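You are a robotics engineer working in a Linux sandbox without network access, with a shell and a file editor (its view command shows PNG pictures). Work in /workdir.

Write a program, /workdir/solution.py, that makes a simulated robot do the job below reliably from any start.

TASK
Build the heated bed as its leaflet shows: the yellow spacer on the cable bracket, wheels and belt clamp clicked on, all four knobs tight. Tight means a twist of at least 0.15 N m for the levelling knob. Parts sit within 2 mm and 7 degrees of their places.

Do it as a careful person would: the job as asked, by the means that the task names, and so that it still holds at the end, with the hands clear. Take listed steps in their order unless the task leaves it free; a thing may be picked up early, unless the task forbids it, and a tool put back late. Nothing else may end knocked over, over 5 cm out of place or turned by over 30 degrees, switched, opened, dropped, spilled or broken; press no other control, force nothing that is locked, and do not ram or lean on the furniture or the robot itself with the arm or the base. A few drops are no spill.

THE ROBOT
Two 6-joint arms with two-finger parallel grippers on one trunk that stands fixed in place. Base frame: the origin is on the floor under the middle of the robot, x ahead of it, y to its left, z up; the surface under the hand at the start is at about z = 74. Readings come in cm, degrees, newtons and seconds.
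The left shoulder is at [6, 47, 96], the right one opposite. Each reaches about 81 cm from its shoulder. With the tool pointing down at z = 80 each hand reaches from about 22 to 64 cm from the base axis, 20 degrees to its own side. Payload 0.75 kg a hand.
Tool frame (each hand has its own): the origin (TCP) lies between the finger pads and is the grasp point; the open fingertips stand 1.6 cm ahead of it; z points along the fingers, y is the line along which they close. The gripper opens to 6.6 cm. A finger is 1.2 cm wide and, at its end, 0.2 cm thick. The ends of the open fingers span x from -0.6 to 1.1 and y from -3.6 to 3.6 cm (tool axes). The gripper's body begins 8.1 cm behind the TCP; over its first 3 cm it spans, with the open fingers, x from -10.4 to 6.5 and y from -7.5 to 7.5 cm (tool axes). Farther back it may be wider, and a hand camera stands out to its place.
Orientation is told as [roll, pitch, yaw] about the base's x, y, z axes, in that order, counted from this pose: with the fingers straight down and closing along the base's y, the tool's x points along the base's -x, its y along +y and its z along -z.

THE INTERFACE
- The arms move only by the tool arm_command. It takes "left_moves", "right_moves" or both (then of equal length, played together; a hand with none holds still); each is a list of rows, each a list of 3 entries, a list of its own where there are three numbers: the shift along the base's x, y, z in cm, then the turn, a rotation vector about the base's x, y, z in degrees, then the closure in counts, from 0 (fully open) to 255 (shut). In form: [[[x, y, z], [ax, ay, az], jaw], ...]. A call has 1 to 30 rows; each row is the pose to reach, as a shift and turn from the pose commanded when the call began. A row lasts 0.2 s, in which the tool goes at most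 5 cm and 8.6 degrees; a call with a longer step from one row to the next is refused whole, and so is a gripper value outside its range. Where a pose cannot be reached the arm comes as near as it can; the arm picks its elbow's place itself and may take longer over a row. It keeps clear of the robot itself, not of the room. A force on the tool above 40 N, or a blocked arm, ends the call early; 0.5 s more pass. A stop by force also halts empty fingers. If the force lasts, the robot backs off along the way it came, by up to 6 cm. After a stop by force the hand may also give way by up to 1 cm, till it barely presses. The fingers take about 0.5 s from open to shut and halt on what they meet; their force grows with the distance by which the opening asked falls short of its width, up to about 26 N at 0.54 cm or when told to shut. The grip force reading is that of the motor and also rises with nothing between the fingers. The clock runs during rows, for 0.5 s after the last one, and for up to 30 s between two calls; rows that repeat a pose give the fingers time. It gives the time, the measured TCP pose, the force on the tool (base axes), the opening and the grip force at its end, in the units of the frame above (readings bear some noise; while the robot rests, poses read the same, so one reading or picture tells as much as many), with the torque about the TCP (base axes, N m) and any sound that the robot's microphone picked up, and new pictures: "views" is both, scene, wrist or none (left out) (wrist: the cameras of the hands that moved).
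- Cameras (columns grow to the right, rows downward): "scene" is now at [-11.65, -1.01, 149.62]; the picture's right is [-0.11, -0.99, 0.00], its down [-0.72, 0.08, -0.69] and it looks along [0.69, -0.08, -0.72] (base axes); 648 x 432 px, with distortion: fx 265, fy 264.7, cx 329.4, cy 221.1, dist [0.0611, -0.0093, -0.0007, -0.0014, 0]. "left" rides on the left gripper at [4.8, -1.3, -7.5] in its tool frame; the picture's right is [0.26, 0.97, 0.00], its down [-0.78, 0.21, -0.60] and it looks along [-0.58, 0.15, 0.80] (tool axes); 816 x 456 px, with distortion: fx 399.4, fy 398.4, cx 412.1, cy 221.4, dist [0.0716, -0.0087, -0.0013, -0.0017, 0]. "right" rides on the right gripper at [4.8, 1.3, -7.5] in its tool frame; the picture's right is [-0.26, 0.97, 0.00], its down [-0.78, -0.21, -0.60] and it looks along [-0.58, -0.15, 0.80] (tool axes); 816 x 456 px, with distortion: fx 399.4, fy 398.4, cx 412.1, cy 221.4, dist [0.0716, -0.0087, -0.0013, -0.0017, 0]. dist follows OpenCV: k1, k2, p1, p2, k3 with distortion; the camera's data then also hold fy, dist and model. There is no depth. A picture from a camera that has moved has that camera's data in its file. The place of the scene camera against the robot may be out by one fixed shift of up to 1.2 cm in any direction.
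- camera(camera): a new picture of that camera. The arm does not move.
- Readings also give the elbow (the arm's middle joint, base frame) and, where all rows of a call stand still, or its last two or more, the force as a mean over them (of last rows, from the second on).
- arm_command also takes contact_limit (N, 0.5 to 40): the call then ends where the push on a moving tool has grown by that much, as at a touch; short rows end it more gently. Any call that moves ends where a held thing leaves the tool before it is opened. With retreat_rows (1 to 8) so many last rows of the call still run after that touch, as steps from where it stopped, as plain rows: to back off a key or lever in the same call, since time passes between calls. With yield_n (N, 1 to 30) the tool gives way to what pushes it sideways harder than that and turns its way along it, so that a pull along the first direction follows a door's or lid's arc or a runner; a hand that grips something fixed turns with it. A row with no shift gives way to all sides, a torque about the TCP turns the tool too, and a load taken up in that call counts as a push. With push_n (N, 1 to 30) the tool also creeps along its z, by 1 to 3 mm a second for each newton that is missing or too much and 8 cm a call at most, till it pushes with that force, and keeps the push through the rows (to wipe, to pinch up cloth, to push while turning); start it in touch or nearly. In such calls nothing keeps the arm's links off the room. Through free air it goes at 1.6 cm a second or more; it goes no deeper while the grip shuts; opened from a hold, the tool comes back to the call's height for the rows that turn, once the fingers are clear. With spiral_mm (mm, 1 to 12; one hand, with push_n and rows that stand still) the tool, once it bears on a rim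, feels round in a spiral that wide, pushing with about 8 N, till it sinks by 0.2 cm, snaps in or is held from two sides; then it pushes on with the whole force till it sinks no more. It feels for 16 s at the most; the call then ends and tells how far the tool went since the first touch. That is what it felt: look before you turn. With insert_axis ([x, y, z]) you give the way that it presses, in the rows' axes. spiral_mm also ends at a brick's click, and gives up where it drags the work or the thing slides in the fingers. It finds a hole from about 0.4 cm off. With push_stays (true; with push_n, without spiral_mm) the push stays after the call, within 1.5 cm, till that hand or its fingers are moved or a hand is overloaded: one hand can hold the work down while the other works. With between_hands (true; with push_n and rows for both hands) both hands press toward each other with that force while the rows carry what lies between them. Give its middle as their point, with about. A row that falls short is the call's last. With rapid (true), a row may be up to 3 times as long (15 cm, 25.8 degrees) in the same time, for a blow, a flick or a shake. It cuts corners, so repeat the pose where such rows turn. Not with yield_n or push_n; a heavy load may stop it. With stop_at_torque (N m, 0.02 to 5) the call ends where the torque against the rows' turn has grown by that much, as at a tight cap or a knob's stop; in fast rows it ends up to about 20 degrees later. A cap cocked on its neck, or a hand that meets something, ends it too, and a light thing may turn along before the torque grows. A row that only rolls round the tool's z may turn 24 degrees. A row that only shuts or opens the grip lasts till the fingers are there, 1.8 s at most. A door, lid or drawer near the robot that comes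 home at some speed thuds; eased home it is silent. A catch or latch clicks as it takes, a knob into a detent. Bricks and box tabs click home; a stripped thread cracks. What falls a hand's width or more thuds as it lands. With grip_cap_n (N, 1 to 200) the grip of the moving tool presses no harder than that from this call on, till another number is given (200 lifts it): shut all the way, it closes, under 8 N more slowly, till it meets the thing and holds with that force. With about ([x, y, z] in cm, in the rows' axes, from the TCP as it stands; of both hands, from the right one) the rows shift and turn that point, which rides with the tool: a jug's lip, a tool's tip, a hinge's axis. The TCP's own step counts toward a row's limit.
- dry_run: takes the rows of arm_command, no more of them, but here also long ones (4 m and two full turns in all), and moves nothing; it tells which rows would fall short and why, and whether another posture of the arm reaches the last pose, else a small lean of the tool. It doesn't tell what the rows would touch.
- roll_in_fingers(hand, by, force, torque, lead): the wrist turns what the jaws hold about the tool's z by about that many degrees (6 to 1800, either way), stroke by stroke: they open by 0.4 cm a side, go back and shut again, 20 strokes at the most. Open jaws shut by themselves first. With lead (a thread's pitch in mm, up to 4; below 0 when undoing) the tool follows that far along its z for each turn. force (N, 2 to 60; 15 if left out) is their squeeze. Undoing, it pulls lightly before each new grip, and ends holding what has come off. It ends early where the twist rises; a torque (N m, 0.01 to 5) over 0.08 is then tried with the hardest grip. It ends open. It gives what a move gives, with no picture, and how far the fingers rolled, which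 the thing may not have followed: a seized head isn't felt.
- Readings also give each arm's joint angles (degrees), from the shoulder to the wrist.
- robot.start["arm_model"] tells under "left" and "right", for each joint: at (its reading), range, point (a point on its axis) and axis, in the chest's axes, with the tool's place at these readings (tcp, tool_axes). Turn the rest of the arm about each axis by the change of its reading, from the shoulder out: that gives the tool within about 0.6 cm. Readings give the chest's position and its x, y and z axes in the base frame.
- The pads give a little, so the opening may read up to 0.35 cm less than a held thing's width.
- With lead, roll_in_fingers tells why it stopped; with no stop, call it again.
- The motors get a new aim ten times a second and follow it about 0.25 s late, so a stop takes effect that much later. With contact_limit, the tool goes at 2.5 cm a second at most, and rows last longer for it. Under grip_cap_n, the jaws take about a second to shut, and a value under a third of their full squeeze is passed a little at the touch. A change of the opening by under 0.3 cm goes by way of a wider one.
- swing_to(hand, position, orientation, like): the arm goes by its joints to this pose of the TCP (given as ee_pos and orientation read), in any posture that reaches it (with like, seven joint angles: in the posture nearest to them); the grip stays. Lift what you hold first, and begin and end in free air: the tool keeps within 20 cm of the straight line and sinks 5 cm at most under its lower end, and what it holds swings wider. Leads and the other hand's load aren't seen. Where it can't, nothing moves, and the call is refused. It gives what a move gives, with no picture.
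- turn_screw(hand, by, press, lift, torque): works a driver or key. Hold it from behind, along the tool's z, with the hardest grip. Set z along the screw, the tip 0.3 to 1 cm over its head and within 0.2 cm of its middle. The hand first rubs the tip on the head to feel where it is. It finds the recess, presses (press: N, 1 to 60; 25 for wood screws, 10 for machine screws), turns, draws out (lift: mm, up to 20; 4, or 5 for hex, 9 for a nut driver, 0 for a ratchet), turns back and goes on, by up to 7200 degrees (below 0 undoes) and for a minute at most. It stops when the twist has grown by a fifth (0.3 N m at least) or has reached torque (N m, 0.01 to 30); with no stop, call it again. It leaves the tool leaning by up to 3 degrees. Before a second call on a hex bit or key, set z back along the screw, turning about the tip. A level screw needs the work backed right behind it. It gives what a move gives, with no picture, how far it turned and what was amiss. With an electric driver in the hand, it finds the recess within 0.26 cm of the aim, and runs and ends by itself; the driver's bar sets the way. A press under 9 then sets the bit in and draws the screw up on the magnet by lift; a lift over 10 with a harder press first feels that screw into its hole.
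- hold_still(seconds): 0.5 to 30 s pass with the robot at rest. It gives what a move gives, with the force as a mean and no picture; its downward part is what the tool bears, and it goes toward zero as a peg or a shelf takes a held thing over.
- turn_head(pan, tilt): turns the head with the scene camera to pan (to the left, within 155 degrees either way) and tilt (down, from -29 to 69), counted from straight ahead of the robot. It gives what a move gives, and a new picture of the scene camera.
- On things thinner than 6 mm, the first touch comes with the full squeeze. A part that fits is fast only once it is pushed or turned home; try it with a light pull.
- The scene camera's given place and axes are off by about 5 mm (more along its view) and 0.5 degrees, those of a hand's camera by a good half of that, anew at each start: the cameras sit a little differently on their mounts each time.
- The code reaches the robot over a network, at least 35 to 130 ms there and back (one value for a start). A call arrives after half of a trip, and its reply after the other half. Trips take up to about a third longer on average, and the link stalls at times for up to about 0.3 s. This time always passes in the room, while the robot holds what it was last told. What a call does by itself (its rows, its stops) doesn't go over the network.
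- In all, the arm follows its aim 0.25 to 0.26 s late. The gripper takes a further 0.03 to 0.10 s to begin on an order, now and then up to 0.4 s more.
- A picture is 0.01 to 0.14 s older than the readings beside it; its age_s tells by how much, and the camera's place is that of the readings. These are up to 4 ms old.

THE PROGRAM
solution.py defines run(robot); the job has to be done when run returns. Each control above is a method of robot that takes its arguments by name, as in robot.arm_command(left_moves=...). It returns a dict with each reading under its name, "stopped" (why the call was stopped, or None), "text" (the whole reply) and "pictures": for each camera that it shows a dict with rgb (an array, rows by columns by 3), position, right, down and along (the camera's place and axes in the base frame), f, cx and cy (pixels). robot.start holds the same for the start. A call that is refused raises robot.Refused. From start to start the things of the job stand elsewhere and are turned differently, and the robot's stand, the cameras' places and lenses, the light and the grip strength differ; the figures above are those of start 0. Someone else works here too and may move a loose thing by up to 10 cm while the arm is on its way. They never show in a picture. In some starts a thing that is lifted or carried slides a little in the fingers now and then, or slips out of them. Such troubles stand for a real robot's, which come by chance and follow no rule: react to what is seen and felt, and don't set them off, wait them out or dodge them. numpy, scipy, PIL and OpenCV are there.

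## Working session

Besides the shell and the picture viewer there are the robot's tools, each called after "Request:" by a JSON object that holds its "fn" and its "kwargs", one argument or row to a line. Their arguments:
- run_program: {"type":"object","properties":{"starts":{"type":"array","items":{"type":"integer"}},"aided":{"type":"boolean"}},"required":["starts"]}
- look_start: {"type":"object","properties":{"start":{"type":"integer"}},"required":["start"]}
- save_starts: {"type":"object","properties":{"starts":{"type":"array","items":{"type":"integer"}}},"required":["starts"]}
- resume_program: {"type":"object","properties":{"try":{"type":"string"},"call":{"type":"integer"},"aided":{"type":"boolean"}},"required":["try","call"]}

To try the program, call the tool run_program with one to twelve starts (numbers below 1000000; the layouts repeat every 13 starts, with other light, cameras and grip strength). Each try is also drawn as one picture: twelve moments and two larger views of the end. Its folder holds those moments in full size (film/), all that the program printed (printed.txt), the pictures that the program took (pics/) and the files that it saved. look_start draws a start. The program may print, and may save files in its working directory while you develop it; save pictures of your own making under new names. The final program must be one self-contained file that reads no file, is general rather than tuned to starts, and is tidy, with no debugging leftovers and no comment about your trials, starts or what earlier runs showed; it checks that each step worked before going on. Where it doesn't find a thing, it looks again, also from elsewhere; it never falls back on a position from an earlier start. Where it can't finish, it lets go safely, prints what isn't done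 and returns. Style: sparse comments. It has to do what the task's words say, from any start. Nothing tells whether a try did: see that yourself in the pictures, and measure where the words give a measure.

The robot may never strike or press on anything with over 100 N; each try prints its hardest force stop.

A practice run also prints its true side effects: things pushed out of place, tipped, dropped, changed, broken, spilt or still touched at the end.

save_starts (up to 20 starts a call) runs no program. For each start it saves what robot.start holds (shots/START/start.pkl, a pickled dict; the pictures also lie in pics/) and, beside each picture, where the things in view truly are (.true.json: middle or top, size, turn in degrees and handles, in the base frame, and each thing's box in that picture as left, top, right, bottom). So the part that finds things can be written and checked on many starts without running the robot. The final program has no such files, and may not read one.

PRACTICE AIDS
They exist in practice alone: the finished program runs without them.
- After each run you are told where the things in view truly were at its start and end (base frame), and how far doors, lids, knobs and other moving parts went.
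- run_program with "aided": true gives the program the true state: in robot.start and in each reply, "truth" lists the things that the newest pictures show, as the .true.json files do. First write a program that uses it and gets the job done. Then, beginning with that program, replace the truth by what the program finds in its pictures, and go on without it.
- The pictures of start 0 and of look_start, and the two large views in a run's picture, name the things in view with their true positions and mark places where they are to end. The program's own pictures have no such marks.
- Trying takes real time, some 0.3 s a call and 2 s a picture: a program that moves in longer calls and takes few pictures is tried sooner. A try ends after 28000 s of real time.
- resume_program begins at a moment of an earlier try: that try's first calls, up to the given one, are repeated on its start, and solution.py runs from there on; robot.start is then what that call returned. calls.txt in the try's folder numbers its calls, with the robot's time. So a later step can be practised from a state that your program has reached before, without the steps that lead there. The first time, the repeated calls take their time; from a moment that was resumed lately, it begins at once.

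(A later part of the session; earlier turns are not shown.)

```bash
cd /workdir; wc -l src/*.py dev/*.py; ls runs | tail -30
```

```text
   137 src/s1_geom.py
   113 src/s2_shape.py
   192 src/s3_parts.py
   219 src/s4_vision.py
   270 src/s5_arm.py
    65 src/s6_calib.py
   200 src/s7_world.py
   449 src/s8_job.py
   326 src/s9_job.py
    35 dev/an1.py
    24 dev/an10.py
    14 dev/an11.py
    28 dev/an12.py
    35 dev/an13.py
    48 dev/an14.py
    17 dev/an2.py
    13 dev/an3.py
    34 dev/an4.py
    20 dev/an5.py
    33 dev/an6.py
    49 dev/an7.py
    11 dev/an8.py
    10 dev/an9.py
    76 dev/base0.py
    13 dev/calib_store.py
    12 dev/calls.py
    70 dev/dv.py
    41 dev/e1.py
    40 dev/e10.py
    38 dev/e11.py
    50 dev/e12.py
     7 dev/e13.py
    18 dev/e14.py
    25 dev/e2.py
    28 dev/e3.py
    42 dev/e4.py
    13 dev/e5.py
     7 dev/e6.py
    21 dev/e7.py
    20 dev/e8.py
    14 dev/e9.py
     6 dev/ed.py
    25 dev/fing.py
    17 dev/geo.py
    41 dev/h2.py
    40 dev/harness.py
    19 dev/lands.py
    23 dev/lay.py
    34 dev/mock.py
    53 dev/models.py
    16 dev/mont.py
    17 dev/rect0.py
    24 dev/replay.py
     5 dev/show.py
     4 dev/t1.py
    15 dev/t10.py
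    17 dev/t11.py
     8 dev/t12.py
    12 dev/t2.py
     7 dev/t3.py
     7 dev/t4.py
    10 dev/t5.py
    10 dev/t6.py
     9 dev/t7.py
    32 dev/t8.py
    10 dev/t9.py
     1 dev/w.py
  3339 total
021_start0
022_start0
023_start1
023_start10
023_start11
023_start12
023_start2
023_start3
023_start4
023_start5
023_start6
023_start7
023_start8
023_start9
024_start0
024_start1
024_start12
024_start7
025_start13
025_start14
025_start15
025_start16
025_start17
025_start18
025_start19
025_start20
025_start21
025_start22
025_start23
025_start25
```

```bash
cd /workdir; cat src/s1_geom.py src/s2_shape.py src/s3_parts.py
```

```text
"""Assembles the heated bed: bracket, spacers, carriage, wheels, belt clamp, knobs.

Units are cm and degrees. Poses are 4x4 matrices in the base frame.
"""
import copy
import itertools

import cv2
import numpy as np
from scipy.optimize import least_squares
from scipy.spatial import ConvexHull
from scipy.spatial.transform import Rotation

# ---------------------------------------------------------------- geometry

UP = np.array([0.0, 0.0, 1.0])
TOOL_DOWN = np.diag([-1.0, 1.0, -1.0])
norm = np.linalg.norm
inv = np.linalg.inv


def turn(vector):
    return cv2.Rodrigues(np.radians(np.asarray(vector, float)))[0]


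def turn_of(R):
    return Rotation.from_matrix(R).as_rotvec(degrees=True)


def rot_y(angle):
    c, s = np.cos(np.radians(angle)), np.sin(np.radians(angle))
    return np.array([[c, 0, s], [0, 1, 0], [-s, 0, c]])


def rot_z(angle):
    c, s = np.cos(np.radians(angle)), np.sin(np.radians(angle))
    return np.array([[c, -s, 0], [s, c, 0], [0, 0, 1]])


def pose(position=(0, 0, 0), R=None):
    T = np.eye(4)
    T[:3, 3] = position
    if R is not None:
        T[:3, :3] = R
    return T


def flat(x, y, z, yaw=0.0):
    return pose((x, y, z), rot_z(yaw))


def apply(T, points):
    return np.asarray(points, float) @ T[:3, :3].T + T[:3, 3]


def shifted(T, shift):
    return pose(T[:3, 3] + shift, T[:3, :3])


def nudged(T, delta):
    """T shifted by delta[:3] and turned about its own origin by delta[3:]."""
    return pose(T[:3, 3] + delta[:3], turn(delta[3:]) @ T[:3, :3])


def difference(A, B):
    return np.r_[A[:3, 3] - B[:3, 3], turn_of(A[:3, :3] @ B[:3, :3].T)]


def heading(v):
    return float(np.degrees(np.arctan2(v[1], v[0])))


def yaw_of(T):
    return heading(T[:3, 0])


def tilt_of(T):
    return float(np.degrees(np.arccos(np.clip(T[2, 2], -1, 1))))


def wrap(angle, period=360.0):
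    return (angle + period / 2) % period - period / 2


def unit(v):
    return v / np.maximum(norm(v, axis=-1, keepdims=True), 1e-9)


def onto(a, b):
    """The least rotation that takes direction a to direction b."""
    axis = np.cross(a, b)
    return turn(unit(axis) * np.degrees(np.arctan2(norm(axis), a @ b)))


# ---------------------------------------------------------------- kinematics

UPPER_ARM, FOREARM, HAND, ELBOW_OFFSET = 30.59, 30.0, 19.975, 11.22
REACH = 59.6
TABLE, CRUISE = 74.0, 83.0


def shoulder(side):
    """side is 1 for the right arm and -1 for the left one."""
    return np.array([6.0, -47.0 * side, 96.0])


def chain(side, q):
    """Tool pose, and a point on each joint's axis with that axis."""
    base = shoulder(side)
    A = rot_z(side * q[0])
    elbow = base + (A @ rot_y(q[1] + ELBOW_OFFSET))[:, 2] * UPPER_ARM
    B = A @ rot_y(q[1] + q[2])
    wrist = elbow + B[:, 2] * FOREARM
    C = B @ rot_z(side * q[3])
    R = C @ rot_y(q[4]) @ rot_z(side * q[5])
    points = np.array([base, base, elbow, wrist, wrist, wrist])
    axes = np.array([side * UP, A[:, 1], A[:, 1], side * B[:, 2], C[:, 1], side * R[:, 2]])
    return pose(wrist + R[:, 2] * HAND, R), points, axes


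def forward(side, q):
    return chain(side, q)[0]


def stretch(side, T):
    return norm(T[:3, 3] - T[:3, 2] * HAND - shoulder(side))


def joints(side, T):
    w = T[:3, 3] - T[:3, 2] * HAND - shoulder(side)
    d = np.clip(norm(w), 1.0, UPPER_ARM + FOREARM - 1e-3)
    bend = np.degrees(np.arccos((d * d - UPPER_ARM ** 2 - FOREARM ** 2) / (2 * UPPER_ARM * FOREARM)))
    rise = np.degrees(np.arccos(w[2] / norm(w))
                      - np.arccos((d * d + UPPER_ARM ** 2 - FOREARM ** 2) / (2 * UPPER_ARM * d)))
    W = (rot_z(heading(w)) @ rot_y(rise + bend)).T @ T[:3, :3]
    return np.array([side * heading(w), rise - ELBOW_OFFSET, bend + ELBOW_OFFSET, side * heading(W[:, 2]),
                     np.degrees(np.arccos(W[2, 2])), side * heading([-W[2, 0], W[2, 1]])])


# ---------------------------------------------------------------- shapes

def hull_planes(points):
    planes = ConvexHull(np.asarray(points, float)).equations
    return planes[np.unique(planes.round(4), axis=0, return_index=True)[1]]


def circle(centre, radius, count, start=0.0, sweep=360.0):
    closed = abs(sweep) >= 360
    a = np.radians(start + np.linspace(0, sweep, count, endpoint=not closed))
    return np.c_[centre[0] + radius * np.cos(a), centre[1] + radius * np.sin(a)]


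def rectangle(x0, x1, y0, y1):
    return np.array([[x0, y0], [x1, y0], [x1, y1], [x0, y1]], float)


def rounded(before, centre, radius, after):
    """The outline from one corner round a disc, anticlockwise, to another corner."""
    first, last = (heading(p - centre) + sign * np.degrees(np.arccos(radius / norm(p - centre)))
                   for p, sign in ((np.array(before), 1), (np.array(after), -1)))
    return np.vstack([before, circle(centre, radius, 9, first, (last - first) % 360), after])


class Shape:
    """Edge samples that a camera can match, and convex solids that hide them.

    A sample holds: point (3), tangent (3), lighter side (1 left of the tangent seen from
    above, -1 right, 0 unknown), and whether it is fine detail. A colour is a hue and a saturation.
    """

    def __init__(self, colour=None):
        self.colour = colour
        self.samples = np.zeros((0, 8))
        self.rods = []
        self.corners, self.solids = [], []

    def solid(self, corners):
        self.corners.append(np.asarray(corners, float))
        self.solids.append(hull_planes(corners))

    def add(self, points, tangents, light=0, fine=False):
        rows = np.zeros((len(points), 8))
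        rows[:, :3], rows[:, 3:6], rows[:, 6], rows[:, 7] = points, tangents, light, fine
        self.samples = np.vstack([self.samples, rows])

    def line(self, a, b, count, **kind):
        a, b = np.asarray(a, float), np.asarray(b, float)
        self.add(a + np.outer((np.arange(count) + 0.5) / count, b - a), unit(b - a), **kind)

    def loop(self, corners, z, count, closed=True, **kind):
        corners = np.c_[corners, np.full(len(corners), z)]
        for k in range(len(corners) - (not closed)):
            self.line(corners[k], corners[(k + 1) % len(corners)], count, **kind)

    def ring(self, centre, radius, z, count, start=0.0, sweep=360.0, **kind):
        rim = circle(centre, radius, count, start, sweep)
        out = unit(rim - centre)
        self.add(np.c_[rim, np.full(count, z)], np.c_[-out[:, 1], out[:, 0], np.zeros(count)], **kind)

    def block(self, corners, z0, z1):
        self.solid([(x, y, z) for x, y in corners for z in (z0, z1)])

    def box(self, corners, z0, z1, count, **kind):
        self.block(corners, z0, z1)
        self.loop(corners, z0, count, **kind)
        self.loop(corners, z1, count, **kind)
        for x, y in corners:
            self.line((x, y, z0), (x, y, z1), max(2, count // 2), **kind)

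    def rod(self, centre, radius, z0, z1, count, fine=False):
        self.block(circle(centre, radius, 20), z0, z1)
        self.rods.append((centre[0], centre[1], radius, z0, z1, count, fine))

    def joined(self, other, T):
        """This shape with another one that stands upright on it at T."""
        both = Shape()
        rows = other.samples.copy()
        rows[:, :3], rows[:, 3:6] = apply(T, rows[:, :3]), rows[:, 3:6] @ T[:3, :3].T
        both.samples = np.vstack([self.samples, rows])
        both.rods = self.rods + [(*apply(T, (x, y, 0))[:2], radius, z0 + T[2, 3], z1 + T[2, 3], count, fine)
                                 for x, y, radius, z0, z1, count, fine in other.rods]
        both.corners = self.corners + [apply(T, corners) for corners in other.corners]
        both.solids = self.solids + [planes @ inv(T) for planes in other.solids]
        return both

    def seen_from(self, eye):
        """All samples, with the two outlines that each rod has from the eye."""
        rows = [self.samples]
        for x, y, radius, z0, z1, count, fine in self.rods:
            away = np.array([eye[0] - x, eye[1] - y])
            half = np.degrees(np.arccos(min(1.0, radius / max(norm(away), 1e-6))))
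            for px, py in circle((x, y), radius, 2, heading(away) - half, 2 * half):
                row = np.tile([px, py, 0, 0, 0, 1, 0, fine], (count, 1))
                row[:, 2] = z0 + (z1 - z0) * (np.arange(count) + 0.5) / count
                rows.append(row)
        return np.vstack(rows)


def hidden(eye, points, solids, margin):
    """Which points have one of the solids, grown by the margin, between them and the eye."""
    rays = points - eye
    covered = np.zeros(len(points), bool)
    for planes in solids:
        rate = rays @ planes[:, :3].T
        gap = margin - planes[:, :3] @ eye - planes[:, 3]
        along = gap / np.where(np.abs(rate) < 1e-9, 1e-9, rate)
        enter = np.where(rate <= -1e-9, along, 0.0).max(axis=1)
        leave = np.where(rate > -1e-9, along, 1.0).min(axis=1)
        covered |= (enter < leave) & (enter < 1)
    return covered


# ---------------------------------------------------------------- the kit and the gripper

PLATE_HALF, PLATE_TOP, DECK, SCREW_TOP = 11.75, 0.3, 2.1, 3.6
SCREWS = np.array([(-8.5, 8.5), (8.5, 8.5), (8.5, -8.5), (-8.5, -8.5)])
STUDS = np.array([(-3.1, 4.0), (3.1, 4.0), (3.1, -4.0), (-3.1, -4.0)])
CARRIAGE_TOP, STUD_SHOULDER, STUD_TOP, PIN_TOP = 0.4, 1.1, 2.1, 1.1
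FINGERTIP, PAD_MIDDLE, OPEN = 1.6, 0.35, 6.6
WOOD, REST_TOP = (33, 0.35), 1.8


def plate_shape():
    """Its y axis points to the edge with the connector, which stands beside the first screw."""
    shape = Shape()
    outline = rectangle(-PLATE_HALF, PLATE_HALF, -PLATE_HALF, PLATE_HALF)
    shape.block(outline, 0, PLATE_TOP)
    shape.loop(outline, PLATE_TOP, 64, light=-1)
    for screw in SCREWS:
        shape.rod(screw, 0.195, PLATE_TOP + 0.1, SCREW_TOP - 0.1, 12)
    connector = rectangle(-6.6, -5.0, 9.12, 10.12)
    shape.box(connector, PLATE_TOP, 0.92, 4, fine=True)
    shape.block(connector, 0.92, 1.12)
    lanes = np.linspace(7.084, -7.042, 25)
    for k, y in enumerate(lanes):
        for sign in (1, -1):
            shape.line((-9.8, y - 0.15 * sign, PLATE_TOP), (9.8, y - 0.15 * sign, PLATE_TOP), 12,
                       light=sign, fine=True)
        if k < 24:
            end = (-1) ** k
            shape.line((10.5 * end, lanes[k + 1], PLATE_TOP), (10.5 * end, y, PLATE_TOP), 3, light=end, fine=True)
            shape.line((10.2 * end, lanes[k + 1], PLATE_TOP), (10.2 * end, y, PLATE_TOP), 1, light=-end, fine=True)
    return shape


def carriage_shape():
    """The two pins stand on its y axis."""
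    shape = Shape()
    arm = rounded((4.798, 3.104), SCREWS[1], 1.196, (3.893, 5.598))
    mirrors = np.sign(SCREWS)
    shape.block(np.vstack([arm[[0, -1]] * mirror for mirror in mirrors]), 0, CARRIAGE_TOP)
    for mirror, screw, stud in zip(mirrors, SCREWS, STUDS):
        shape.block(arm * mirror, 0, CARRIAGE_TOP)
        shape.loop(arm[:2] * mirror, CARRIAGE_TOP, 12, closed=False)
        shape.loop(arm[1:-1] * mirror, CARRIAGE_TOP, 1, closed=False)
        shape.loop(arm[-2:] * mirror, CARRIAGE_TOP, 12, closed=False)
        shape.ring(screw, 0.25, CARRIAGE_TOP, 8, fine=True)
        shape.box(circle(stud, 0.52, 6, 30), CARRIAGE_TOP, STUD_SHOULDER, 2, fine=True)
        shape.rod(stud, 0.25, STUD_SHOULDER, STUD_TOP - 0.2, 4, fine=True)
        shape.ring(stud, 0.15, STUD_TOP, 6, fine=True)
    for sign in (1, -1):
        shape.loop(arm[0] * [[sign, 1], [sign, -1]], CARRIAGE_TOP, 20, closed=False)
        shape.loop(arm[-1] * [[1, sign], [-1, sign]], CARRIAGE_TOP, 24, closed=False)
        shape.rod((0, 1.1 * sign), 0.15, CARRIAGE_TOP, PIN_TOP - 0.1, 3, fine=True)
        shape.ring((0, 1.1 * sign), 0.1, PIN_TOP, 5, fine=True)
    return shape


def bracket_shape():
    """Its origin is the hole; mounted, its axes are those of the plate."""
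    shape = Shape((-141, 0.48))
    outline = np.vstack([rounded((1.4, 2.1), np.zeros(2), 1.0, (4.0, 0.1)), (4.0, 2.1)])
    shape.block(outline, 0, 0.3)
    shape.block(rectangle(1.6, 3.8, 2.1, 4.8), 0, 0.3)
    for z in (0, 0.3):
        shape.loop(outline[:2], z, 6, closed=False)
        shape.loop(outline[1:-2], z, 1, closed=False)
        shape.loop(outline[-3:], z, 7, closed=False)
        shape.line((2.0, 4.8, z), (3.4, 4.8, z), 3)
    shape.ring((0, 0), 0.225, 0.3, 10, fine=True)
    shape.loop(rectangle(1.86, 3.55, 0.55, 1.64), 0.3, 4)
    for x in (1.6, 3.4):
        shape.box(rectangle(x, x + 0.4, 2.2, 4.8), 0, 1.4, 3)
    return shape


def spacer_shape(height, colour):
    shape = Shape(colour)
    shape.rod((0, 0), 0.785, 0, height, 7)
    shape.ring((0, 0), 0.78, 0.04, 28)
    shape.ring((0, 0), 0.785, height - 0.01, 28)
    shape.ring((0, 0), 0.225, height - 0.01, 12, fine=True, light=-1)
    return shape


def wheel_shape():
    shape = Shape()
    shape.rod((0, 0), 1.19, 0.21, 0.79, 3)
    shape.block(circle((0, 0), 0.98, 20), 0, 1.0)
    for radius, z in ((0.98, 0), (1.19, 0.21), (1.19, 0.79), (0.98, 1.0)):
        shape.ring((0, 0), radius, z, 24, fine=radius < 1)
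    shape.ring((0, 0), 0.757, 1.0, 32, light=1)
    shape.ring((0, 0), 0.29, 1.0, 12, fine=True, light=-1)
    return shape


def clamp_shape():
    shape = Shape((122, 0.33))
    shape.box(rectangle(-0.7, 0.7, -1.8, 1.8), 0, 0.8, 5)
    for x in (-0.7, 0.13):
        shape.box(rectangle(x, x + 0.57, -1.8, 1.8), 0.8, 1.4, 5)
    return shape


def knob_shape():
    shape = Shape((3, 0.6))
    lobes = circle((0, 0), 2.25 + 0.13 * np.cos(np.arange(48) * np.pi / 2), 48)
    shape.loop(lobes, 1.4, 2)
    shape.loop(lobes, 0.3, 1)
    for first in (0, 4):
        shape.block(lobes[(np.arange(48) + 1 - first) % 8 < 3], 0.3, 1.4)
    shape.block(circle((0, 0), 0.9, 12), 0, 0.3)
    shape.ring((0, 0), 0.395, 1.4, 16, fine=True)
    shape.ring((0, 0), 0.235, 1.4, 12, fine=True, light=-1)
    return shape


def screw_shape():
    shape = Shape()
    shape.rod((0, 0), 0.195, PLATE_TOP, SCREW_TOP, 12)
    return shape


def finger_shape(width):
    wedge = ([(x, y, FINGERTIP) for x in (-0.08, 0.82) for y in (0, 0.2)]
             + [(x, y, -3.6) for x in (-2.05, 2.0) for y in (0.5, 2.2)])
    root = [(x, y, z) for x, z in ((2, -3.5), (-2.05, -3.5), (2.85, -4.5), (3.2, -5.5), (3, -6.8), (-3.3, -6.8))
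            for y in (0.5 if x < 0 else 0.75, 2.3)]
    shape = Shape()
    for sign in (1, -1):
        for points in (wedge, root):
            shape.solid([(x, sign * (y + width / 2), z) for x, y, z in points])
    return shape


def gripper_points(closed, opened):
    """Points on the fingers as they go from one opening to the other, and on the gripper's body."""
    fingers = [(0.37 + u * (0.45 + back * (0.23 if u > 0 else 0.38)), sign * y, FINGERTIP - back)
               for back in np.r_[np.arange(0, 3, 0.3), np.arange(3, 8.5, 0.7)]
               for u in np.linspace(-1, 1, 5) for sign in (1, -1)
               for y in np.linspace(closed / 2, opened / 2 + min(0.2 + 0.39 * back, 2.3), 6)]
    body = [(x, y, z) for x in np.linspace(-10.4, 6.5, 22) for y in np.linspace(-7.5, 7.5, 20)
            for z in (-8.1, -9.5, -11, -13) if z == -8.1 or x in (-10.4, 6.5) or abs(y) == 7.5]
    camera = [(x, y, -7.0) for x in (3.5, 4.5, 5.5, 6.5) for y in np.linspace(-3.5, 3.5, 9)]
    return np.array(fingers + body + camera)


class Pinch:
    """Where a part is gripped, in its own frame.

    The fingertips come to the point, the tool faces one of the headings, and the part lies at pad on the tool's x.
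    """

    def __init__(self, width, headings, point=(0, 0, 0.45), pad=PAD_MIDDLE):
        self.width, self.headings, self.point, self.pad = width, headings, np.array(point, float), pad

    def hold(self, facing, lean):
        """The tool's pose in the part's frame."""
        R = rot_z(facing) @ rot_y(-lean) @ TOOL_DOWN
        rise = 0.4 * np.cos(np.radians(lean)) + 0.35 * abs(np.sin(np.radians(lean)))
        return pose(self.point + rise * UP - R @ [self.pad, 0, FINGERTIP - 0.4], R)

    def opening(self, skew=0):
        return min(OPEN, self.width + 1.8 + abs(skew) / 30)


class Kind:
    """A sort of part. It looks the same after a turn by the period (0: any turn).

    It is mounted with its first pinch, by a tool that leans by no more than the given angle.
    """

    def __init__(self, name, shape, period, lean, *pinches):
        self.name, self.shape, self.period, self.lean, self.pinches = name, shape, period, lean, pinches
        self.corners = np.vstack(shape.corners)
        self.height = self.corners[:, 2].max()
        self.middle = (self.corners.min(axis=0) + self.corners.max(axis=0)) / 2
        self.radius = norm((self.corners - self.middle)[:, :2], axis=1).max()


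PLATE = plate_shape()
ALL_ROUND = range(0, 360, 15)
BRACKET = Kind("bracket", bracket_shape(), 360, 25,
               Pinch(2.2, (90, 270), (2.7, 3.3, 0.45)), Pinch(2.6, (0, 180), (1.8, 3.5, 0.5)))
SHORT_SPACER = Kind("yellow spacer", spacer_shape(1.5, (47, 0.6)), 0, 15, Pinch(1.6, ALL_ROUND))
TALL_SPACER = Kind("orange spacer", spacer_shape(1.8, (16, 0.6)), 0, 15, Pinch(1.6, ALL_ROUND))
CARRIAGE = Kind("carriage", carriage_shape(), 180, 10, Pinch(2.5, (0, 180), (0, 0, CARRIAGE_TOP + 0.15)))
WHEEL = Kind("wheel", wheel_shape(), 0, 15, Pinch(2.35, ALL_ROUND, (0, 0, 0.35)))
CLAMP = Kind("belt clamp", clamp_shape(), 180, 15, Pinch(1.4, (90, 270)), Pinch(3.6, (0, 180)))
KNOB = Kind("knob", knob_shape(), 30, 0, Pinch(4.65, range(15, 360, 30), pad=0.05))
SCREW = Kind("screw", screw_shape(), 0, 20, Pinch(0.4, ALL_ROUND, (0, 0, SCREW_TOP - 0.7)))
KINDS = (BRACKET, SHORT_SPACER, TALL_SPACER, CARRIAGE, WHEEL, CLAMP, KNOB)
```

```bash
cd /workdir; cat src/s4_vision.py src/s6_calib.py
```

```text
# ---------------------------------------------------------------- pictures

class View:
    """An undistorted picture, the camera's pose, and the solids known to stand in its way."""

    def __init__(self, picture, camera=None, screens=()):
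        rgb = np.asarray(picture["rgb"])[:, :, :3].astype(np.float32) / 255
        self.K = np.array([[picture["f"], 0, picture["cx"]],
                           [0, picture.get("fy", picture["f"]), picture["cy"]], [0, 0, 1]])
        self.size = rgb.shape[1], rgb.shape[0]
        dist = np.asarray(picture.get("dist", np.zeros(5)), float)
        u, v = cv2.initUndistortRectifyMap(self.K, dist, None, self.K, self.size, cv2.CV_32FC1)
        self.rgb = np.clip(cv2.remap(rgb, u, v, cv2.INTER_CUBIC, borderMode=cv2.BORDER_REPLICATE), 0, 1)
        self.valid = (u > 2) & (v > 2) & (u < self.size[0] - 3) & (v < self.size[1] - 3)
        self.lab = cv2.GaussianBlur(cv2.cvtColor(self.rgb, cv2.COLOR_RGB2Lab), (0, 0), 0.7)
        self.camera = stated_pose(picture) if camera is None else camera
        self.screens = list(screens)
        self.slopes, self.tints, self.outlines = {}, {}, False

    @property
    def eye(self):
        return self.camera[:3, 3]

    def local(self, points):
        return (points - self.eye) @ self.camera[:3, :3]

    def project(self, points):
        p = self.local(np.asarray(points, float))
        return p[..., :2] / np.maximum(p[..., 2:], 0.5) * self.K[[0, 1], [0, 1]] + self.K[:2, 2]

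    def cast(self, pixels, z):
        """Where the rays through these pixels meet the level z."""
        p = (np.asarray(pixels, float) - self.K[:2, 2]) / self.K[[0, 1], [0, 1]]
        rays = np.concatenate([p, np.ones_like(p[..., :1])], axis=-1) @ self.camera[:3, :3].T
        return self.eye + rays * (z - self.eye[2]) / np.minimum(rays[..., 2:], -1e-3)

    def within(self, pixels):
        u, v = np.moveaxis(np.rint(pixels).astype(int), -1, 0)
        inside = (u >= 0) & (v >= 0) & (u < self.size[0]) & (v < self.size[1])
        return inside & self.valid[v * inside, u * inside]

    def shows(self, points, others=()):
        points = np.atleast_2d(np.asarray(points, float))
        clear = self.within(self.project(points)) & (self.local(points)[:, 2] > 1)
        for shape, T, margin in [*self.screens, *others]:
            back = inv(T)
            clear[clear] = ~hidden(apply(back, self.eye), apply(back, points[clear]), shape.solids, margin)
        return clear

    def chroma(self):
        """Hue and saturation as a complex number for each pixel, with the colour cast taken out."""
        if None not in self.tints:
            rgb = cv2.GaussianBlur(self.rgb, (0, 0), 0.7)
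            some = rgb[::4, ::4].reshape(-1, 3)
            grey = some[(np.ptp(some, axis=1) < 0.22 * some.max(axis=1)) & (some.max(axis=1) > 0.25)]
            if len(grey) > 200:
                rgb = rgb * np.median(grey.mean(axis=1, keepdims=True) / grey, axis=0)
            self.tints[None] = rgb @ np.exp(2j * np.pi / 3 * np.arange(3)).astype(np.complex64) / (rgb.max(axis=2) + 0.08)
        return self.tints[None]

    def tint(self, colour):
        """How much each pixel has of the colour, from 0 to 1."""
        if colour not in self.tints:
            share = self.chroma() * np.complex64(np.exp(-1j * np.radians(colour[0])) / colour[1])
            self.tints[colour] = np.clip(1.6 * (share.real - 1.5 * np.abs(share.imag)) - 0.2, 0, 1)
        return self.tints[colour]

    def tinted(self, shape):
        """The view in which a coloured shape is matched by its outline alone."""
        if shape.colour is None:
            return self
        view = copy.copy(self)
        view.lab, view.slopes, view.outlines = self.tint(shape.colour)[..., None] * np.float32([30, 0, 0]), {}, True
        return view

    def slope(self, blur):
        """Colour gradients, scaled so that a step gives about its height."""
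        if blur not in self.slopes:
            soft = cv2.GaussianBlur(self.lab, (0, 0), blur) * float(1.25 * np.hypot(blur, 1.0))
            self.slopes[blur] = np.stack([cv2.Sobel(soft, cv2.CV_32F, 1, 0, ksize=1),
                                          cv2.Sobel(soft, cv2.CV_32F, 0, 1, ksize=1)], axis=2)
        return self.slopes[blur]


def stated_pose(picture):
    axes = np.array([picture["right"], picture["down"], picture["along"]], float).T
    u, _, vt = np.linalg.svd(axes)
    return pose(picture["position"], u @ vt)


def sample(image, pixels):
    pixels = pixels.astype(np.float32)
    return cv2.remap(image, pixels[..., 0], pixels[..., 1], cv2.INTER_LINEAR, borderMode=cv2.BORDER_REPLICATE)


def edges_in(view, shape, T, others=(), fine=True):
    """The shape's visible samples: rows of its table, points, pixels, normals and lighter sides."""
    eye = apply(inv(T), view.eye)
    rows = shape.seen_from(eye)
    index = np.flatnonzero(fine | (rows[:, 7] == 0))
    index = index[view.shows(apply(T, rows[index, :3]), others)]
    index = index[~hidden(eye, rows[index, :3], shape.solids, -0.02)]
    points = apply(T, rows[index, :3])
    pixels = view.project(points)
    along = view.project(points + 0.01 * rows[index, 3:6] @ T[:3, :3].T) - pixels
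    normals = unit(np.c_[along[:, 1], -along[:, 0]])
    light = rows[index, 6]
    if not view.outlines:
        return index, points, pixels, normals, light
    ahead, behind = (hidden(eye, apply(inv(T), view.cast(pixels + step * normals, T[2, 3] - 4)), shape.solids, 0)
                     for step in (1.5, -1.5))
    return [column[ahead != behind] for column in (index, points, pixels, normals, ahead * 2.0 - 1)]


def strength(change, light):
    """How well a colour change across an edge fits it, from 0 to 1."""
    height = np.where(light == 0, norm(change, axis=-1), np.maximum(change[..., 0] * light, 0))
    return height ** 2 / (height ** 2 + 4.0 ** 2), height


def edge_peaks(view, pixels, normals, light, span):
    """Offsets along each normal at which the picture has an edge, and how clear each one is."""
    steps = np.arange(-span - 1, span + 1.01, 0.5)
    line = pixels[:, None] + steps[None, :, None] * normals[:, None]
    side = normals[:, None, ::-1] * [1, -1]
    profile = sum(sample(view.lab, line + k * side) for k in (-1.5, 0, 1.5)) / 3
    clear, height = strength(3.0 * (profile[:, 2:] - profile[:, :-2]), light[:, None])
    before, here, after = height[:, :-2], height[:, 1:-1], height[:, 2:]
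    peak = (here > before) & (here >= after) & (here > 1.2)
    offsets = steps[2:-2] + 0.25 * (before - after) / np.minimum(before - 2 * here + after, -1e-6) * peak
    return offsets, peak * clear[:, 1:-1] * np.sqrt(here / np.maximum(height.max(axis=1, keepdims=True), 1e-6))


def nearest_peak(offsets, clear, expected, width):
    score = clear * np.exp(-0.5 * ((offsets - expected[:, None]) / width) ** 2)
    best = score.argmax(axis=1)
    rows = np.arange(len(best))
    return offsets[rows, best], score[rows, best]


def pixel_rates(view, points, normals, pivot):
    """Pixels moved along the normals per cm of shift and per degree of turn about the pivot."""
    p = view.local(points)
    n = normals * view.K[[0, 1], [0, 1]] / p[:, 2:]
    push = np.c_[n, -(n * p[:, :2]).sum(axis=1) / p[:, 2]] @ view.camera[:3, :3].T
    return np.c_[push, np.radians(np.cross(points - pivot, push))]


def belief(shift, angle, axes=None):
    """Information matrix of a pose known to within these spreads along and about the axes."""
    frame = np.kron(np.eye(2), np.eye(3) if axes is None else axes)
    spread = np.r_[np.broadcast_to(shift, 3), np.broadcast_to(angle, 3)]
    return frame @ np.diag(spread ** -2.0) @ frame.T


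class Fit:
    """A fitted pose, the share of the visible edges that match, and what the picture adds to the prior."""

    def __init__(self, T, match=0.0, count=0, information=np.zeros((6, 6))):
        self.T, self.match, self.count, self.information = T, match, count, information


def fit(view, shape, T, prior, mean=None, spans=(6, 3, 2, 2), others=()):
    """Moves the shape from T until its edges lie on those of the picture."""
    mean = T if mean is None else mean
    for span in spans:
        _, points, pixels, normals, light = edges_in(view, shape, T, others, fine=span <= 3)
        if len(points) < 8:
            return Fit(T)
        offsets, clear = edge_peaks(view, pixels, normals, light, span + 1)
        rates = pixel_rates(view, points, normals, T[:3, 3])
        away, delta = difference(T, mean), np.zeros(6)
        for width in span * np.array([0.8, 0.6, 0.5, 0.4, 0.4]):
            found, weight = nearest_peak(offsets, clear, rates @ delta, width)
            scale = 1 / (0.15 * span) ** 2 / (1 + weight.sum() / 12)
            information = scale * (rates.T * weight) @ rates
            delta = np.linalg.solve(information + prior, scale * (rates.T * weight) @ found - prior @ away)
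        T = nudged(T, delta)
    return Fit(T, float(weight.mean()), len(points), information)


def sweep(view, shape, starts, shifts, blur, others=(), fine=False, most=160):
    """Scores every start pose under every shift; returns (score, pose) of each start's best, best first."""
    slope, best = view.slope(blur), []
    for T in starts:
        _, points, _, normals, light = edges_in(view, shape, T, others, fine)
        if len(points) < 8:
            continue
        some = np.linspace(0, len(points) - 1, min(most, len(points))).astype(int)
        pixels = view.project(points[some][None] + shifts[:, None])
        inside = view.within(pixels)
        u, v = np.moveaxis(np.rint(pixels).astype(int), -1, 0) * inside
        g, n = slope[v, u], normals[some].astype(np.float32)
        across = g[:, :, 0] * n[:, :1] + g[:, :, 1] * n[:, 1:]
        along = norm(g[:, :, 0] * n[:, 1:] - g[:, :, 1] * n[:, :1], axis=-1)
        height = np.maximum(strength(across, light[some])[1] - along, 0)
        score = (inside * height / (height + 10.0)).mean(axis=1)
        best.append((float(score.max()), shifted(T, shifts[score.argmax()])))
    return sorted(best, key=lambda item: -item[0])


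def grid(radius, step, axes=np.eye(3)[:2]):
    ticks = np.arange(-int(radius / step), int(radius / step) + 1) * step
    flat_grid = np.array(list(itertools.product(ticks, ticks)))
    return flat_grid[norm(flat_grid, axis=1) <= radius + 1e-6] @ axes


def search(view, shape, starts, shifts, blur, prior, mean=None, others=()):
    """The best fit from the first start pose or from the best place of a sweep."""
    rough = view.tinted(shape)
    swept = [T for _, T in sweep(rough, shape, starts, shifts, blur, others)[:1]]
    tries = [(starts[0], (3, 2, 2))] + [(T, (2.5 * blur + 3, 4, 3, 2, 2)) for T in starts[:1] + swept]
    best = max((fit(rough, shape, T, prior, mean, spans, others) for T, spans in tries), key=lambda found: found.match)
    if rough is not view and best.count:
        sharp = fit(view, shape, best.T, prior, mean, (2, 1.5, 1.5), others)
        best.T, best.count = sharp.T, sharp.count
    return best


# ---------------------------------------------------------------- calibration

CALIBRATION_SPREAD = np.r_[1.5, 0.4, 0.4, 3, 3, 3, [0.4] * 3, [0.4] * 3, 0.3, 0.3, 0.15]


def plate_in_scene(view):
    starts = [flat(x, y, TABLE, yaw) for x in (30, 42, 54) for y in (-12, 0, 12) for yaw in range(0, 90, 6)]
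    found = sweep(view, PLATE, starts, grid(8.5, 0.7), 2.0, most=64)
    return fit(view, PLATE, found[0][1], belief([3, 3, 0.5], [0.5, 0.5, 10]), spans=(5, 4, 4)) if found else Fit(None)


def by_connector(view, T):
    """The plate's pose turned by quarters until the white connector is in its place, or None."""
    top = [(x, y, 0.95) for x in np.linspace(-6.35, -5.25, 6) for y in (9.35, 9.62, 9.9)]
    beside = [(x, y, PLATE_TOP) for x in (-4.0, -3.4, -2.8) for y in (9.0, 10.2)]
    for yaw in range(0, 360, 90):
        P = T @ flat(0, 0, 0, yaw)
        points = apply(P, top + beside)
        light = sample(view.lab[..., 0], view.project(points)[None])[0]
        contrast = np.percentile(light[:len(top)], 30) - np.median(light[len(top):])
        if view.shows(points).all() and contrast > 16:
            return P
    return None


def fit_plate(view, tool, guess, spread):
    """The plate near the guess, seen from a hand whose wrist may be off by the spread, in degrees."""
    wrist = tool @ pose((0, 0, -HAND))
    tilts = grid(spread, 2.0, np.eye(2))
    starts = [wrist @ pose(R=turn([*tilt, roll])) @ inv(wrist) @ guess
              for tilt in tilts for roll in np.linspace(-0.8, 0.8, 3 + 2 * (spread > 4)) * spread]
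    prior, best = belief(1 + spread / 4, 1 + spread / 2), Fit(guess)
    for _, T in sweep(view, PLATE, starts, grid(1.6, 0.32), 3.0, most=80)[:8]:
        found = fit(view, PLATE, T, prior, guess, (8, 5, 4, 3, 2, 2, 1.5))
        best = max(best, found, key=lambda item: item.match)
        if best.match > 0.6:
            break
    return best


def solve_calibration(arms, sights, plate):
    """Joint offsets, camera mounts and base shifts that bring all sights of the plate together."""
    def residuals(x):
        T = nudged(plate, np.r_[x[0], x[1], 0, 0, 0, x[2]])
        errors = [x[:3] / 3]
        for k, arm in enumerate(arms):
            arm.calibrate(x[3 + 15 * k:18 + 15 * k])
            errors.append(arm.calibration / CALIBRATION_SPREAD)
        for arm, q, seen, weight in sights:
            errors.append(weight @ difference(inv(arm.tool_at(q) @ arm.mount) @ T, seen))
        return np.concatenate(errors)

    start = np.concatenate([np.zeros(3)] + [arm.calibration for arm in arms])
    x = least_squares(residuals, start, loss="soft_l1", f_scale=1.5, max_nfev=25).x
    errors = norm(residuals(x)[len(x):].reshape(-1, 6), axis=1)
    return nudged(plate, np.r_[x[0], x[1], 0, 0, 0, x[2]]), errors


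def sight_of(arm, view, found):
    spread = inv(found.information + belief(2, 5)) + np.diag(np.square([0.02] * 3 + [0.08] * 3))
    frame = np.kron(np.eye(2), view.camera[:3, :3].T)
    weight = np.linalg.cholesky(inv(frame @ spread @ frame.T)).T
    return arm, arm.motors(), inv(view.camera) @ found.T, weight
```

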